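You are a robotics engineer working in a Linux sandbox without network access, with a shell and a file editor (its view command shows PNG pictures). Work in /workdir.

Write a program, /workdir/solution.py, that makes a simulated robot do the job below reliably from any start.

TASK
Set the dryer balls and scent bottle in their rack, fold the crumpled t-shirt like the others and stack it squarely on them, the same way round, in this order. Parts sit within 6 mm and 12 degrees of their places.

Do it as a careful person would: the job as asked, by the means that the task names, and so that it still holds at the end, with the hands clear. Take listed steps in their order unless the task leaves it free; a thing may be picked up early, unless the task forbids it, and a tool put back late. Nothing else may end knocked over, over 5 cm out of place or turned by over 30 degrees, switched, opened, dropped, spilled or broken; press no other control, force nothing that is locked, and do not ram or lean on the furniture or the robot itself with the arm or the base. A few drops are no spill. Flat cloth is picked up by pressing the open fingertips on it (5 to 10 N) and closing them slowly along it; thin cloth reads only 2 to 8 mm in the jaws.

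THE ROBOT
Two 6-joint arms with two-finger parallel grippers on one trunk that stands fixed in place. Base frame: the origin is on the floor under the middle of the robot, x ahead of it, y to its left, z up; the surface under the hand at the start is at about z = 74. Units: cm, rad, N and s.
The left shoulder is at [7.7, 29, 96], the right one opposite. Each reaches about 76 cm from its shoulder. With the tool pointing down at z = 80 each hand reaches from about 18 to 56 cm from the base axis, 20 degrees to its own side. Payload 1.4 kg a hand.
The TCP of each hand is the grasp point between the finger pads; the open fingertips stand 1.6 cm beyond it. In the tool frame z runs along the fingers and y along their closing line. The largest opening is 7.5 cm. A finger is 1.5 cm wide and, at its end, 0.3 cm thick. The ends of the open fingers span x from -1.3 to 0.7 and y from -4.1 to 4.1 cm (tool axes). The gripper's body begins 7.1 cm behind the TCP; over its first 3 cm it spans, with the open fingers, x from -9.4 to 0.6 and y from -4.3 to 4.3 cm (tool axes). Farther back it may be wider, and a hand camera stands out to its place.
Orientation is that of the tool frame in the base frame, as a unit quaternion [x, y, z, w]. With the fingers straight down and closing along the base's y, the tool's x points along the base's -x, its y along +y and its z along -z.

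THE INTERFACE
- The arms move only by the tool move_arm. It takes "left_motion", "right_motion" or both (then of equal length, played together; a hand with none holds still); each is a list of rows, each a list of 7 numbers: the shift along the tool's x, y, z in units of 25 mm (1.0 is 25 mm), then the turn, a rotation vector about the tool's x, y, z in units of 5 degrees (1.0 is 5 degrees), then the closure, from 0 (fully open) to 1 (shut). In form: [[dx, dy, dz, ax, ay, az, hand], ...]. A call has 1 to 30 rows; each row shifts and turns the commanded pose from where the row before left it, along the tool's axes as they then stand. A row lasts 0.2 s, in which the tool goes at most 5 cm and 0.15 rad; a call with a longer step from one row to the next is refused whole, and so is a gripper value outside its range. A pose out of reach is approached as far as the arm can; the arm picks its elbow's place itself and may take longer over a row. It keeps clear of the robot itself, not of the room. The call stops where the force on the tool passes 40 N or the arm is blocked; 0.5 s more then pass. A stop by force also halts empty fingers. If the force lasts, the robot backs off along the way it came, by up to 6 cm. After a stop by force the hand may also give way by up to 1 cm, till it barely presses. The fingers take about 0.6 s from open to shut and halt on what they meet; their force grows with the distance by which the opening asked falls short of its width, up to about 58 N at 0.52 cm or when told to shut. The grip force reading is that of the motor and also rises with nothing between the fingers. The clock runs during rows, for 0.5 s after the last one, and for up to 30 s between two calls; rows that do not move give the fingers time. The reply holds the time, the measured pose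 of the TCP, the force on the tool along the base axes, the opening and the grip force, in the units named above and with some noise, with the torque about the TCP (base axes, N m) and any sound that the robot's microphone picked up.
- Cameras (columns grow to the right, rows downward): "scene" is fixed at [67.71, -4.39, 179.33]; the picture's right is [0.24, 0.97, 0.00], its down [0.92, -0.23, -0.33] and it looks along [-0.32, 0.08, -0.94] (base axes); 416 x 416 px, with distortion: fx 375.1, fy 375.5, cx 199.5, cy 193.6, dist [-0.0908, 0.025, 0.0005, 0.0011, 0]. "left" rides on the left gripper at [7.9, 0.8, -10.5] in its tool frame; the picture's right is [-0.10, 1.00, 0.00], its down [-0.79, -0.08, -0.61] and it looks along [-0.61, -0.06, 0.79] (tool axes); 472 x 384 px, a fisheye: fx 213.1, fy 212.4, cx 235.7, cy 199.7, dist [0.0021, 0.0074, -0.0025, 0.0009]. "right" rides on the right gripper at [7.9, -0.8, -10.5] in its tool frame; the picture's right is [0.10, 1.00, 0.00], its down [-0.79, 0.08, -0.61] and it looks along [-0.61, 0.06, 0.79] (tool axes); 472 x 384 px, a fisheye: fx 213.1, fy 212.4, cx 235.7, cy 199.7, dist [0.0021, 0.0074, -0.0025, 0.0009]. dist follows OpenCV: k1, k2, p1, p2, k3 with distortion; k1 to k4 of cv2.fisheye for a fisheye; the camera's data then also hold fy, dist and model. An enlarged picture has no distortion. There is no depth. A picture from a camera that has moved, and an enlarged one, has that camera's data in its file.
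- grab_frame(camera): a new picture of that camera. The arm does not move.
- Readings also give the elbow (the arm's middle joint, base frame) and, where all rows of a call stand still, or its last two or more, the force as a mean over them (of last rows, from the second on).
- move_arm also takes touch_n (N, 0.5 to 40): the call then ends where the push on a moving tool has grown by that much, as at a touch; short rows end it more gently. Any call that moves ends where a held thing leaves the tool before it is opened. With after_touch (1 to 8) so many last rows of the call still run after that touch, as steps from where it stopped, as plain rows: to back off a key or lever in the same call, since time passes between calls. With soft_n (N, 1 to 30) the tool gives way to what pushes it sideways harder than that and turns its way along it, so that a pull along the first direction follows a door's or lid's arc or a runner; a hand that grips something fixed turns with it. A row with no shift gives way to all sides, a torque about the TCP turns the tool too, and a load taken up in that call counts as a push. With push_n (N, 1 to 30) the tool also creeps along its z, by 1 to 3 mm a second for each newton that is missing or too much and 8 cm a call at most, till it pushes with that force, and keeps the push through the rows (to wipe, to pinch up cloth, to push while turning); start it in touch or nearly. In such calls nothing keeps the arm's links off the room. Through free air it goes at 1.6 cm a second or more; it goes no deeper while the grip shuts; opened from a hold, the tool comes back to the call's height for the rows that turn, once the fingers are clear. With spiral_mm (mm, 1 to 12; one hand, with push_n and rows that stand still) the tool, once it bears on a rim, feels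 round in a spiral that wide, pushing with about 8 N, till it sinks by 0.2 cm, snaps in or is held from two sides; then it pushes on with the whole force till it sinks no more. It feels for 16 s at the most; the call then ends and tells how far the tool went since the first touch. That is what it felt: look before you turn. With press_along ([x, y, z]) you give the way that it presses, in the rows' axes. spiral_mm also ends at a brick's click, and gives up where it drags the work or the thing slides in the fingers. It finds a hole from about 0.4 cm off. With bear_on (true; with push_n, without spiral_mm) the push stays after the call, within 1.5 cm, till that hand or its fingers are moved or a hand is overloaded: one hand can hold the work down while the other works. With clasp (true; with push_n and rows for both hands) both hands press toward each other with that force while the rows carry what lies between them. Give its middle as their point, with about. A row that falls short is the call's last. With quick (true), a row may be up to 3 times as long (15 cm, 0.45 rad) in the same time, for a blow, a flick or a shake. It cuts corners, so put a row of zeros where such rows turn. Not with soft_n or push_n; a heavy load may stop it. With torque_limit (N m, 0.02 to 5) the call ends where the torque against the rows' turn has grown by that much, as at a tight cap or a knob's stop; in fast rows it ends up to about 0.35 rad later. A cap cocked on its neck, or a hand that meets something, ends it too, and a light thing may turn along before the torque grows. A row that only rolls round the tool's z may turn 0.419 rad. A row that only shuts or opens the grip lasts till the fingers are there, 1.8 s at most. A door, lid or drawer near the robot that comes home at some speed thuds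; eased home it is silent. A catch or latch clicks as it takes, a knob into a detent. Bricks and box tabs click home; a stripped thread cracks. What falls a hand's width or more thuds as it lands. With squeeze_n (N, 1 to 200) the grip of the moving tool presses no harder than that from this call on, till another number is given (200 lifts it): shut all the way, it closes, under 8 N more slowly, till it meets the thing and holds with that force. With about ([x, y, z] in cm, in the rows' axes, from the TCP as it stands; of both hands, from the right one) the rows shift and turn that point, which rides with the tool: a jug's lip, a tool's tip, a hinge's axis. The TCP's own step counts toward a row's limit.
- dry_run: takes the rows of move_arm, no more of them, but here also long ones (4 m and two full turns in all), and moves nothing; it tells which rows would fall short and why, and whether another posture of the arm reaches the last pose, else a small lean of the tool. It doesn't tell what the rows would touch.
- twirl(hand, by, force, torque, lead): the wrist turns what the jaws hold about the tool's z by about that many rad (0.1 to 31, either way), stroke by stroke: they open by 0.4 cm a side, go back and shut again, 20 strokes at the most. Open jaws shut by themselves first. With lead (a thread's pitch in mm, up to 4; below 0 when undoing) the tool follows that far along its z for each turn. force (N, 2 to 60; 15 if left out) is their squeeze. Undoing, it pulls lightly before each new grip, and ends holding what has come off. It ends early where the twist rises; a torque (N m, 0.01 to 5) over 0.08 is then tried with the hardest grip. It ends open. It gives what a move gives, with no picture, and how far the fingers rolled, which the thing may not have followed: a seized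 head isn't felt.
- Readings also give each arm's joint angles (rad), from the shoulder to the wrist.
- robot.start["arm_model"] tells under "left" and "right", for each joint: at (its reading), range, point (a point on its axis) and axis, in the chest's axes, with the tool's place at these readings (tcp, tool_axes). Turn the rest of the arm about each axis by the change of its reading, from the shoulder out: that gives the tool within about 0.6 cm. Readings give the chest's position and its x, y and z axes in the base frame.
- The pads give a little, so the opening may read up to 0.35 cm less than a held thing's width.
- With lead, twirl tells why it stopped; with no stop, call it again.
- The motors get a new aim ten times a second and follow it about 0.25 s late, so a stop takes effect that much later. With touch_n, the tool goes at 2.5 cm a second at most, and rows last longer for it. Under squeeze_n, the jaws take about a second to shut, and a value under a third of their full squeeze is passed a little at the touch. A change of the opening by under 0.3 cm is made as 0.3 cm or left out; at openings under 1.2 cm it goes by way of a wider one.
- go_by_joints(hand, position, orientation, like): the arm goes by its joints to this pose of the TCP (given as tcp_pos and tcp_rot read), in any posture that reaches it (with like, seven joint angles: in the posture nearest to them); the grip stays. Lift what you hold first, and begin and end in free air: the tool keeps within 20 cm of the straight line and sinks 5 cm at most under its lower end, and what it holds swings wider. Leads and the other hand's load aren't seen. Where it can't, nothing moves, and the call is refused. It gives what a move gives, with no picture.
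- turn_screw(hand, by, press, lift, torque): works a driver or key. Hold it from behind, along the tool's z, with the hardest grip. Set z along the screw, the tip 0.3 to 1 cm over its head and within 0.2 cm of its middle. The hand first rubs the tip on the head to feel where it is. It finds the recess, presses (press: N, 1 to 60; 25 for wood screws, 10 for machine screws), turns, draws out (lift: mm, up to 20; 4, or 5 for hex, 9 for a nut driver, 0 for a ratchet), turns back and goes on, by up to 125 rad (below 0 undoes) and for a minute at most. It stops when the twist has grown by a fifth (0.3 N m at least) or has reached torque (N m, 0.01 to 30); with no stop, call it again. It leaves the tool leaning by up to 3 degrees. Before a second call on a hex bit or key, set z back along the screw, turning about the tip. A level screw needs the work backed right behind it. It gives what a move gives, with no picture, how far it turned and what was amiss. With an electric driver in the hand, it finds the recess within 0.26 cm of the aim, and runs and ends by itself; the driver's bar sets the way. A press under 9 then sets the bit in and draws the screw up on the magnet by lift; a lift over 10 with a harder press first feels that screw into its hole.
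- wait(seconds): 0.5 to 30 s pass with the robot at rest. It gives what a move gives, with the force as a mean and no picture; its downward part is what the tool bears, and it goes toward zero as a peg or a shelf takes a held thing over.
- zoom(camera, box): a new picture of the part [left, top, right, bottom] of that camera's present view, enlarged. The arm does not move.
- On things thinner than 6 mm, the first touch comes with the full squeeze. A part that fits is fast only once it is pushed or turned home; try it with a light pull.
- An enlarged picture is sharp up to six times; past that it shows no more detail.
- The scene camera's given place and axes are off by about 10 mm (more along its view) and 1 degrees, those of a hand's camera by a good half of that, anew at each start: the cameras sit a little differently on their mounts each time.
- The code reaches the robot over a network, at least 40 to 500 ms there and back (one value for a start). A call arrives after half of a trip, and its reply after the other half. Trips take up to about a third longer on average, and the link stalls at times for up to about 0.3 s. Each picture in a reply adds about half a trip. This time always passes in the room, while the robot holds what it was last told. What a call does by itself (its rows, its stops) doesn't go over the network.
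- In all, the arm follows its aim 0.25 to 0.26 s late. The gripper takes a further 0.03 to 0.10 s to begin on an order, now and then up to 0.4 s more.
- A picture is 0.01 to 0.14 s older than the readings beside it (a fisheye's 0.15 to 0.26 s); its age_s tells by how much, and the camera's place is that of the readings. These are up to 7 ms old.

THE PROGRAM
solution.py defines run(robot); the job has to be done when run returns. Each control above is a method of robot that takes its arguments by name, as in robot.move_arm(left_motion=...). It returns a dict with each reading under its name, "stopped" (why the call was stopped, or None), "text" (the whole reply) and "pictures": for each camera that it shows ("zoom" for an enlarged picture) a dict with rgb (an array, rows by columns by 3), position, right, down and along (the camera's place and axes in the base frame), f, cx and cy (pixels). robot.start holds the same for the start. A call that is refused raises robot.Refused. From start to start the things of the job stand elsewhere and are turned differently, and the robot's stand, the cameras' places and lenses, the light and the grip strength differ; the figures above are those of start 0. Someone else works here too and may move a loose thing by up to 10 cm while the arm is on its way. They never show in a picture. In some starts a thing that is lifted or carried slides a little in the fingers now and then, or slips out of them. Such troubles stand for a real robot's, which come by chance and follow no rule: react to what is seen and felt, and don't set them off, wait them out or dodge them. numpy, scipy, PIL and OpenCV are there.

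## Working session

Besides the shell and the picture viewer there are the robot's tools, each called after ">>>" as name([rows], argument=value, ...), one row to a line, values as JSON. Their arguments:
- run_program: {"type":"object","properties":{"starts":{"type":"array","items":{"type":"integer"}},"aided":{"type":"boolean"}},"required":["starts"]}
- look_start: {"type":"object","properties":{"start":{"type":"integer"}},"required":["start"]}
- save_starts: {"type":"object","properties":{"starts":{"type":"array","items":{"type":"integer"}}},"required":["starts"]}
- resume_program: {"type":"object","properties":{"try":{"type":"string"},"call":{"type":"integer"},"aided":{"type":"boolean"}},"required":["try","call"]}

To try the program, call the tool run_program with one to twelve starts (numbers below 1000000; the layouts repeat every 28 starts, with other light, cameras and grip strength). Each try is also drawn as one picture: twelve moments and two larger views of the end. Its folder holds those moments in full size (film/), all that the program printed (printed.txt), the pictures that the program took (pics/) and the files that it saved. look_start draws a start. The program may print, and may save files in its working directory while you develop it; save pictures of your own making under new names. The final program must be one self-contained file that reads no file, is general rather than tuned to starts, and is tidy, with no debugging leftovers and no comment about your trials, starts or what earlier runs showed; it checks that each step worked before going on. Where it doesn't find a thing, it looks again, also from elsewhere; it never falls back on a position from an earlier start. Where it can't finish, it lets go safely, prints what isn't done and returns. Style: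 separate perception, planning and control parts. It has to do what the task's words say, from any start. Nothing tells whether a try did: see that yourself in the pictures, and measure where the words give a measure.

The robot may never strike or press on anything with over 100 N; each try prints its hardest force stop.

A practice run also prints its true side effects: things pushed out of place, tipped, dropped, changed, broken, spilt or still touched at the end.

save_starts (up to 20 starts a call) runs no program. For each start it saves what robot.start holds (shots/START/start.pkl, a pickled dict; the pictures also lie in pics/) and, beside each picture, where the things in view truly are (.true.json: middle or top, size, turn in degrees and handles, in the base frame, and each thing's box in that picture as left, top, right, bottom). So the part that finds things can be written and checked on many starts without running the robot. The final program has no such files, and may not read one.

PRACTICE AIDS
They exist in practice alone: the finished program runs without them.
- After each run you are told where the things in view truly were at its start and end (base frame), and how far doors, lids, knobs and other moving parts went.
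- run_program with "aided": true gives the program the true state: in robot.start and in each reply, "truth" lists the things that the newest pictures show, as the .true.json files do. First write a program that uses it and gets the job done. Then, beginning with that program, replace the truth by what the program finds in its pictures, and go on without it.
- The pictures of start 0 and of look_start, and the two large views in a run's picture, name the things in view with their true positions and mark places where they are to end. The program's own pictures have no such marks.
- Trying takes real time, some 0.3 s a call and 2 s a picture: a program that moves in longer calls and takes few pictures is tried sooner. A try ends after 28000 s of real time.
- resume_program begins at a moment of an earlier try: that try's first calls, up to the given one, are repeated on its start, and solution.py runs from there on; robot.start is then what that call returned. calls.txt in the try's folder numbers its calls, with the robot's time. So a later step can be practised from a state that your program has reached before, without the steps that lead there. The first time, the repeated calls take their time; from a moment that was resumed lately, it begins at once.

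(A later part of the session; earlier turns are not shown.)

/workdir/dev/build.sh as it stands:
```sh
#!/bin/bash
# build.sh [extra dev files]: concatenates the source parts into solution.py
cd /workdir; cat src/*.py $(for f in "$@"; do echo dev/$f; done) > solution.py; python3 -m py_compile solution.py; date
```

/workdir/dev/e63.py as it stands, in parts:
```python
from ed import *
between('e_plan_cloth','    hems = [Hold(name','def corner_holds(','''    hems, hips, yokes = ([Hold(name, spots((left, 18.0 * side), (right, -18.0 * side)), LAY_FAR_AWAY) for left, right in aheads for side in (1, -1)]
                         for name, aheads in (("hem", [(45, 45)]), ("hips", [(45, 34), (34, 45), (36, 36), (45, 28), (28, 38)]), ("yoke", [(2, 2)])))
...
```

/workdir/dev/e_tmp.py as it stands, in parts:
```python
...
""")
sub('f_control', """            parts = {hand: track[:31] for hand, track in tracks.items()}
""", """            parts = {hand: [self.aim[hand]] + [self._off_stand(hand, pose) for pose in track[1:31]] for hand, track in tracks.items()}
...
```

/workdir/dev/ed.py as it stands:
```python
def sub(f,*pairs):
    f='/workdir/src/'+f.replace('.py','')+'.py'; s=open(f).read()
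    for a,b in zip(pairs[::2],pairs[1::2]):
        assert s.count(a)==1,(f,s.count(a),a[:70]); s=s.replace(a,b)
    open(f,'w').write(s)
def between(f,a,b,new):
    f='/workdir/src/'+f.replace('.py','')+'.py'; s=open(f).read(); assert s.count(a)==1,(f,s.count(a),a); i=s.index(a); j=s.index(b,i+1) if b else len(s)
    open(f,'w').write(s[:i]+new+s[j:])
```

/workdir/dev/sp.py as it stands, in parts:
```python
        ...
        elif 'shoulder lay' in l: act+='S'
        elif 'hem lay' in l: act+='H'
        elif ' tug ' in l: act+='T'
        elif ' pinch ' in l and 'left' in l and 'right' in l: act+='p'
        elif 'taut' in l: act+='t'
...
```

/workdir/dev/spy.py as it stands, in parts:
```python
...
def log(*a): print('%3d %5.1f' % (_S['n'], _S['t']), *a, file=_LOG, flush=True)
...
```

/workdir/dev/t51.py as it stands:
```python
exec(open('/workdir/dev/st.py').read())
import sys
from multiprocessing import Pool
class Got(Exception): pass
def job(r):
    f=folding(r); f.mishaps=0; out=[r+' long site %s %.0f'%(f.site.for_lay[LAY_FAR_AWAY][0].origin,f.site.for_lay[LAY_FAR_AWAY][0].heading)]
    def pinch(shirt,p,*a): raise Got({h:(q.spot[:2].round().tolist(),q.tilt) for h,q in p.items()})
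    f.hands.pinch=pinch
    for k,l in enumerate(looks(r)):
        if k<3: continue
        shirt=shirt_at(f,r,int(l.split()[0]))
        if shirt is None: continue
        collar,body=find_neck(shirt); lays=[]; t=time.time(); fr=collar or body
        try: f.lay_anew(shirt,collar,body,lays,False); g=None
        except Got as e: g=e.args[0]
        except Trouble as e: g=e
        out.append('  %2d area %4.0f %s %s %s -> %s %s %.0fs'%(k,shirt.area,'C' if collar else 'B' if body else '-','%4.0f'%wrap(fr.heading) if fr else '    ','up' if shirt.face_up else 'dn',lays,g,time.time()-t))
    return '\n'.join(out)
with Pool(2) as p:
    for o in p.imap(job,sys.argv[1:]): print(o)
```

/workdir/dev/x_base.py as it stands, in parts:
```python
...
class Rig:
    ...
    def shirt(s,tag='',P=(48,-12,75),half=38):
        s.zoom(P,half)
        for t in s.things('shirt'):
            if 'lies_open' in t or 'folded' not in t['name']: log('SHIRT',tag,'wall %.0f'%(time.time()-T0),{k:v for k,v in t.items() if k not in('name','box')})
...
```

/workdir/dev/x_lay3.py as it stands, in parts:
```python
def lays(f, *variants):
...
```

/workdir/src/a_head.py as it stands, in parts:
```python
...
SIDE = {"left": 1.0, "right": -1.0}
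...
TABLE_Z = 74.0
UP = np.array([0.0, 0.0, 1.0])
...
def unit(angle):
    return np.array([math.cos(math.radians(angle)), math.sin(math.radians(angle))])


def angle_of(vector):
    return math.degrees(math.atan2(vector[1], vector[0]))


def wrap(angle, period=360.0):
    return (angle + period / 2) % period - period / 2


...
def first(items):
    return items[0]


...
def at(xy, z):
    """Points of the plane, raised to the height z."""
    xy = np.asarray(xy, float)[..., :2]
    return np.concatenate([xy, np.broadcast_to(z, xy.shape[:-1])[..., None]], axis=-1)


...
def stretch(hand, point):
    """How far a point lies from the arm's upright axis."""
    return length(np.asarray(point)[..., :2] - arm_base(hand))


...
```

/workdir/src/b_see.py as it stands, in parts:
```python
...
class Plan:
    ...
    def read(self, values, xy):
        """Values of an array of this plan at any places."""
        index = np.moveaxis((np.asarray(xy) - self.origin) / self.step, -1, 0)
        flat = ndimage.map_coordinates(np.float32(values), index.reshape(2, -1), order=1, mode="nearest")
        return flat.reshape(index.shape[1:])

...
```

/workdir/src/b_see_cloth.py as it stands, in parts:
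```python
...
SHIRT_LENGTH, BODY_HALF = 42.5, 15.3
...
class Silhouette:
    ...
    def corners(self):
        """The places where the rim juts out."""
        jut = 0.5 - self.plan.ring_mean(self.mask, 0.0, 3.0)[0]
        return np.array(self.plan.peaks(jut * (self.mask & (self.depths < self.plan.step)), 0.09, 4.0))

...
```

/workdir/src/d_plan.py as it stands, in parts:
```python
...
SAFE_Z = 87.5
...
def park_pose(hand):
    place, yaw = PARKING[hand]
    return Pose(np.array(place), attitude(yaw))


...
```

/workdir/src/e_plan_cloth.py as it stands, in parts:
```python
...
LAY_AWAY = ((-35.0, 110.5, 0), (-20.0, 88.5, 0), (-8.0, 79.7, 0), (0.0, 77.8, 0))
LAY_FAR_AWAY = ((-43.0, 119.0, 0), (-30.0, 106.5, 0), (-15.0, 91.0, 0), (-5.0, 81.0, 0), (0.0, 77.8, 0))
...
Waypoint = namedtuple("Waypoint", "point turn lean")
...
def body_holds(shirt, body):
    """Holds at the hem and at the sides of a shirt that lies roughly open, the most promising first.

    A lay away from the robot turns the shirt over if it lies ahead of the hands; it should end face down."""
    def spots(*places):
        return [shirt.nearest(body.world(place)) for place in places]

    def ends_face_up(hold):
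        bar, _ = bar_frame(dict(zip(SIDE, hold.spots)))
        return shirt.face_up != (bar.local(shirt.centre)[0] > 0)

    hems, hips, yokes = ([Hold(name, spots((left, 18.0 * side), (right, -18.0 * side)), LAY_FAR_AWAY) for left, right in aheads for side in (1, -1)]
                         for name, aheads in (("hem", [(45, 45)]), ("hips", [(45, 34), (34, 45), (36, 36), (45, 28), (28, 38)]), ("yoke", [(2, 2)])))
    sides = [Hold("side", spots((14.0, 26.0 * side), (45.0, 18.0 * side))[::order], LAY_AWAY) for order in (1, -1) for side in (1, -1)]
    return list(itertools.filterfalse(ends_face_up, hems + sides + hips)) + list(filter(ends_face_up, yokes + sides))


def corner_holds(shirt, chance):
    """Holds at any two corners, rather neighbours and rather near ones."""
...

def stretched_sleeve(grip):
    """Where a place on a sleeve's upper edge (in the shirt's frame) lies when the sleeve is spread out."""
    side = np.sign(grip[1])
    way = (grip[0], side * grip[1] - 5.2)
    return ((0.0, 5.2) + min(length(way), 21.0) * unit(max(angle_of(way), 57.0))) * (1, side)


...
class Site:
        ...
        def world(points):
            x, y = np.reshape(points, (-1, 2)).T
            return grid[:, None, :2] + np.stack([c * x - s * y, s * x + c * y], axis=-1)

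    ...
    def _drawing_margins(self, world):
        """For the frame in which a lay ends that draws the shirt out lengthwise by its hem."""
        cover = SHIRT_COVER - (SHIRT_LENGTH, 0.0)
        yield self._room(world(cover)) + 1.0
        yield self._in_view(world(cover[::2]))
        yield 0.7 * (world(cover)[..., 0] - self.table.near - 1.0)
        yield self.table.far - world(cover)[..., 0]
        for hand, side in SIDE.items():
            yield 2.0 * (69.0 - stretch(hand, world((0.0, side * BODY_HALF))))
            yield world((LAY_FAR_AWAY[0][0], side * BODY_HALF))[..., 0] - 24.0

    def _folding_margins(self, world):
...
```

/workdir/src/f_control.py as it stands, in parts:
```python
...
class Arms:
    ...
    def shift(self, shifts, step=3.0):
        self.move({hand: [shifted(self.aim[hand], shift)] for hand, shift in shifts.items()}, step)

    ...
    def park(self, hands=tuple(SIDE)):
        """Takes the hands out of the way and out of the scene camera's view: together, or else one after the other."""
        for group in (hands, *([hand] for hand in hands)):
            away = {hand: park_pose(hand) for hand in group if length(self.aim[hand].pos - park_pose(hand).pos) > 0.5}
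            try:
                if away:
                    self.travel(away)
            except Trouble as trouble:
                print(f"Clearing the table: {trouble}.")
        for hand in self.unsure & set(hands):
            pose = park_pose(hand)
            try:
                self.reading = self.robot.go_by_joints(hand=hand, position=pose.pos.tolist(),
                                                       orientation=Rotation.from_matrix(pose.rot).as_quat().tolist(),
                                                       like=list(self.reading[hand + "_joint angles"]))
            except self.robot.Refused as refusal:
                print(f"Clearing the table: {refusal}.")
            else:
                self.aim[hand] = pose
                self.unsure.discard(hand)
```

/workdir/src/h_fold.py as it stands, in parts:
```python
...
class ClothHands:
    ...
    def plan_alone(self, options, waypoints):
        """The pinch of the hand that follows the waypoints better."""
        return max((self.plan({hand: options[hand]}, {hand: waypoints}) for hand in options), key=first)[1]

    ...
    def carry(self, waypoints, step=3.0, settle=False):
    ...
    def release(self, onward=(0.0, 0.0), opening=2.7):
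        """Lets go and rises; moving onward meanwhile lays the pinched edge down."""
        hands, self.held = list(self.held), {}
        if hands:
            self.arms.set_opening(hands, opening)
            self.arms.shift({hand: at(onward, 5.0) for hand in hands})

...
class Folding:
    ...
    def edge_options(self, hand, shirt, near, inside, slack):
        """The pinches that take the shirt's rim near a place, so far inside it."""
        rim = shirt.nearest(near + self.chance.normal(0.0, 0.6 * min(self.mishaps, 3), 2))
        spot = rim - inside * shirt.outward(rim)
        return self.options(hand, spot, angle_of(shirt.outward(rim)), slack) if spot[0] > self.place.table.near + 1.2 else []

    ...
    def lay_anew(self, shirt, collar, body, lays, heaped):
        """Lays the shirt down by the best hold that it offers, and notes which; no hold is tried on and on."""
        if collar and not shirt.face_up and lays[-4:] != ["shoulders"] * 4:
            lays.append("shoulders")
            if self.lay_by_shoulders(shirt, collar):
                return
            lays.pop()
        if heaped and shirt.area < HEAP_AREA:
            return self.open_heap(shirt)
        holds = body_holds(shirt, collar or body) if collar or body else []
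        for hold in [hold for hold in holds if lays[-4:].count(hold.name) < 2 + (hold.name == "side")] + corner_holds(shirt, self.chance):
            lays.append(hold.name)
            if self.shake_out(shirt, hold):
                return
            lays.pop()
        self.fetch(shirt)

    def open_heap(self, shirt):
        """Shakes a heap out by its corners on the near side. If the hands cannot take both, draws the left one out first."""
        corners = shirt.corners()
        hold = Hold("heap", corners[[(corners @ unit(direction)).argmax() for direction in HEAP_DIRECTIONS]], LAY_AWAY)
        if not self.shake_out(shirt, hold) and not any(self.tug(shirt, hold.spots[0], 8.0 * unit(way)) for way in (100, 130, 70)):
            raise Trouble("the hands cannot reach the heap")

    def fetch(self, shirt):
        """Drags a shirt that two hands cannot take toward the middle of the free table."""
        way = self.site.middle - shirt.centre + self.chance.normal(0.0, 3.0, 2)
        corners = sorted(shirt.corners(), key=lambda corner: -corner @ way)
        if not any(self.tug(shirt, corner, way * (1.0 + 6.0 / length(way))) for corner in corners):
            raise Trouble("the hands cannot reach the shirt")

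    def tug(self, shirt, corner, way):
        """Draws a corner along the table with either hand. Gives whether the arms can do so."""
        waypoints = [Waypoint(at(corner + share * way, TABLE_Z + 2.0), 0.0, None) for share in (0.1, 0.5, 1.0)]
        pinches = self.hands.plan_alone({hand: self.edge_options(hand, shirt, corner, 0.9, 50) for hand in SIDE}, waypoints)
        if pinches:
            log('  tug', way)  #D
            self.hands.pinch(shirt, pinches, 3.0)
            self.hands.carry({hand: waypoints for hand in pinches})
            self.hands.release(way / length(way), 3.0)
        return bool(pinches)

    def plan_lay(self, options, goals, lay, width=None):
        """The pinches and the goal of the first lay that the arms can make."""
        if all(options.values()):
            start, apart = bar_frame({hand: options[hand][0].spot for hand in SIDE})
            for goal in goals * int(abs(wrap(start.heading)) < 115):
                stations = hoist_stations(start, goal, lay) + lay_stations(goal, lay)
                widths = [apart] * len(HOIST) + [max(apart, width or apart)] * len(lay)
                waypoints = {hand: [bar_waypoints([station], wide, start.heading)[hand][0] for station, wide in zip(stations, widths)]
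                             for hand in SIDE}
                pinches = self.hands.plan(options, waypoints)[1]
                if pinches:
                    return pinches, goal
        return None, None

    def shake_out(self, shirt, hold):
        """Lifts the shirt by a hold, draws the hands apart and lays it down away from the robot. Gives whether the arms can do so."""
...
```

```bash
cd /workdir/dev; cat > e64.py <<'E'
from ed import *
sub('e_plan_cloth','''            yield world((LAY_FAR_AWAY[0][0], side * BODY_HALF))[..., 0] - 24.0
''','''            start = world((LAY_FAR_AWAY[0][0], side * BODY_HALF))
            yield np.minimum(start[..., 0] - 24.0, 68.0 - stretch(hand, start))
''','''    """Holds at the hem and at the sides of a shirt that lies roughly open, the most promising first.

    A lay away from the robot turns the shirt over if it lies ahead of the hands; it should end face down."""''',
'''    """The holds of a roughly open shirt that leave it face down, and those that leave it face up, the most promising first.

    A lay away from the robot turns the shirt over if it lies ahead of the hands."""''',
'hems + sides + hips)) + list(filter','hems + sides + hips)), list(filter',
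'''def stretched_sleeve(''','''def reversal_waypoints(corner, end):
    """A way that lifts the shirt by a corner and lays it down from right to left, so that this corner lies at the place end."""
    places = ((corner, 80.0), (corner, 95.0), (end - (0.0, 38.0), 114.0), (end - (0.0, 18.0), 93.0), (end, 77.0))
    return [Waypoint(at(place, z), 0.0, None) for place, z in places]


def stretched_sleeve(''')
between('h_fold','        holds = body_holds(','    def open_heap(','''        body = collar or body
        face_down, face_up = body_holds(shirt, body) if body else ([], [])
        if self.shake_out_by_any(shirt, face_down, lays):
            return
        neck_at_right = body and not shirt.face_up and abs(wrap(body.heading - 95.0)) < 35.0
        if (neck_at_right and "reversal" not in lays[-2:]) or len(lays) % 9 == 8:
            lays.append("reversal")
            if self.reverse(shirt):
                return
        if not self.shake_out_by_any(shirt, face_up + corner_holds(shirt, self.chance), lays):
            self.fetch(shirt)

    def shake_out_by_any(self, shirt, holds, lays):
        for hold in holds:
            if hold.name == "corners" or lays[-4:].count(hold.name) < 2:
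                lays.append(hold.name)
                if self.shake_out(shirt, hold):
                    return True
                lays.pop()
        return False

''')
between('h_fold','    def tug(','    def plan_lay(','''    def tug(self, shirt, corner, way):
        """Draws a corner along the table. Gives whether an arm can do so."""
        log('  tug', way)  #D
        return self.lead(shirt, corner, [Waypoint(at(corner + share * way, TABLE_Z + 2.0), 0.0, None) for share in (0.1, 0.5, 1.0)])

    def reverse(self, shirt):
        """Brings the shirt's right end over to the left, where both hands reach it. Gives whether an arm can do so."""
        log('  reversal')  #D
        end = self.site.for_lay[LAY_AWAY][0].world((-19.0, 17.0))
        return any(self.lead(shirt, corner, reversal_waypoints(corner, end)) for corner in sorted(shirt.corners(), key=last)[:3])

    def lead(self, shirt, corner, waypoints):
        """Leads a corner through the waypoints with either hand. Gives whether an arm can do so."""
        pinches = self.hands.plan_alone({hand: self.edge_options(hand, shirt, corner, 0.9, 50) for hand in SIDE}, waypoints)
        if pinches:
            self.hands.pinch(shirt, pinches, 3.0)
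            self.hands.carry({hand: waypoints for hand in pinches})
            self.hands.release(unit(angle_of(waypoints[-1].point - waypoints[-2].point)), 3.0)
        return bool(pinches)

''')
sub('f_control','''        for hand in self.unsure & set(hands):
            pose = park_pose(hand)
''','''        low = {hand: (SAFE_Z + 5.0 - self.aim[hand].pos[2]) * UP for hand in self.unsure & set(hands) if self.aim[hand].pos[2] < SAFE_Z + 4.0}
        if low:
            with contextlib.suppress(Trouble):
                self.shift(low)
        for hand in self.unsure & set(hands):
            pose = park_pose(hand)
''')
E
python3 e64.py; python3 - <<'E'
import re
s=open('/workdir/dev/sp.py').read()
s=s.replace("        elif 'hem lay' in l: act+='H'\n","        elif '  hold ' in l: act+=l.split()[3][:3]+l.split()[4][0].upper()\n        elif 'reversal' in l: act+='R'\n        elif ' over [' in l: act+=' over'+l.split(']')[1].split()[0]\n").replace("elif ' pinch ' in l and 'left' in l and 'right' in l: act+='p'","elif ' pinch ' in l and 'left' in l and 'right' in l and act[-1:]=='S': act+='p'")
open('/workdir/dev/sp.py','w').write(s)
E
timeout 400 python3 t51.py 060/5 060/20 | grep -v " -   "; python3 mock.py 2>&1 | tail -2 | cut -c1-180; ./build.sh spy.py
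```

```text
060/5 long site [ 68.5 -21. ] 20
   4 area 1022 C  133 up -> ['side'] {'left': ([28.0, -20.0], 24), 'right': ([39.0, -47.0], 0)} 5s
   5 area 1382 C   85 dn -> ['reversal'] {'right': ([67.0, -36.0], 38)} 17s
   6 area 1202 B  107 up -> ['side'] {'left': ([35.0, -21.0], 31), 'right': ([37.0, -46.0], 0)} 1s
   7 area 1187 B   99 dn -> ['reversal'] {'right': ([34.0, -46.0], 0)} 14s
   8 area 1347 C   90 up -> ['side'] {'left': ([34.0, -12.0], 12), 'right': ([31.0, -37.0], 0)} 2s
   9 area 1266 B   95 dn -> ['reversal'] {'right': ([46.0, -49.0], 0)} 14s
  10 area 1266 B   95 dn -> ['reversal'] {'right': ([46.0, -49.0], 0)} 15s
  11 area 1266 B   95 dn -> ['reversal'] {'right': ([46.0, -49.0], 0)} 17s
  12 area 1325 B   98 up -> ['side'] {'left': ([34.0, -14.0], 12), 'right': ([35.0, -42.0], 0)} 3s
  13 area 1263 B   97 dn -> ['reversal'] {'right': ([36.0, -13.0], 12)} 14s
  14 area 1255 C  110 dn -> ['reversal'] {'right': ([45.0, -48.0], 0)} 1s
  15 area 1242 B  107 dn -> ['reversal'] {'right': ([39.0, -16.0], 0)} 2s
  16 area 1220 B  106 up -> ['side'] {'left': ([34.0, -19.0], 24), 'right': ([39.0, -44.0], 0)} 1s
060/20 long site [ 70. -12.] 10
   7 area  890 C   49 dn -> ['shoulders'] {'left': ([41.0, -17.0], 24), 'right': ([61.0, -36.0], 24)} 1s
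   8 area 1327 C   -1 dn -> ['shoulders'] {'left': ([30.0, -7.0], 0), 'right': ([34.0, -35.0], 0)} 3s
   9 area  751 C    5 dn -> ['corners'] {'left': ([28.0, -16.0], 24), 'right': ([29.0, -26.0], -12)} 17s
  13 area 1118 B    4 dn -> ['corners'] {'left': ([33.0, 1.0], 0), 'right': ([41.0, -34.0], 0)} 19s
  14 area 1148 B -172 up -> ['side'] {'left': ([52.0, -1.0], 0), 'right': ([27.0, -11.0], 12)} 8s
  15 area 1116 B -167 dn -> ['side'] {'left': ([29.0, -10.0], -12), 'right': ([51.0, -2.0], 24)} 2s
  16 area 1334 B   13 dn -> ['yoke'] {'left': ([31.0, -8.0], 12), 'right': ([36.0, -37.0], 0)} 6s
145   0.0 PRINT Folding the shirt anew: it did not lie square on the pile.
['the shirt is not folded and stacked'] 11.347261190414429
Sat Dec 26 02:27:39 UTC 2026
```

```bash
cd /workdir && ls && wc -l src/*.py solution.py && cat dev/build.sh && python dev/mock.py 2>&1 | tail -15
```

```text
__pycache__
dev
pics
runs
shots
solution.py
src
start0
view
   227 src/a_head.py
   467 src/b_see.py
   313 src/b_see_cloth.py
    43 src/c_eyes.py
   251 src/d_plan.py
   321 src/e_plan_cloth.py
   164 src/f_control.py
   576 src/g_job.py
   528 src/h_fold.py
    16 src/z_run.py
  2975 solution.py
  5881 total
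#!/bin/bash
# build.sh [extra dev files]: concatenates the source parts into solution.py
cd /workdir; cat src/*.py $(for f in "$@"; do echo dev/$f; done) > solution.py; python3 -m py_compile solution.py; date
114   0.0    shut [0.2]
115   0.0    carried {'right': (array([ 0., -0.,  0.]), 0.2)}
118   0.0 over [0. 3.] 1.0 
118   0.0   pinch {'right': (array([ 56.3, -59.2]), 360, 31, 0.6)}
127   0.0    press 5 {'right': 'lag 1.2 F 0'}
128   0.0    shut [0.2]
129   0.0    carried {'right': (array([ 0., -0.,  0.]), 0.2)}
132   0.0 over [0. 3.] 1.0 
132   0.0   pinch {'right': (array([ 48. , -43.3]), 398, 0, 0.9)}
141   0.0    press 5 {'right': 'lag 0.0 F 0'}
142   0.0    shut [0.2]
143   0.0    carried {'right': (array([0., 0., 0.]), 0.2)}
Folding the shirt anew: it did not lie square on the pile.
145   0.0 PRINT Folding the shirt anew: it did not lie square on the pile.
['the shirt is not folded and stacked'] 15.127546548843384
```

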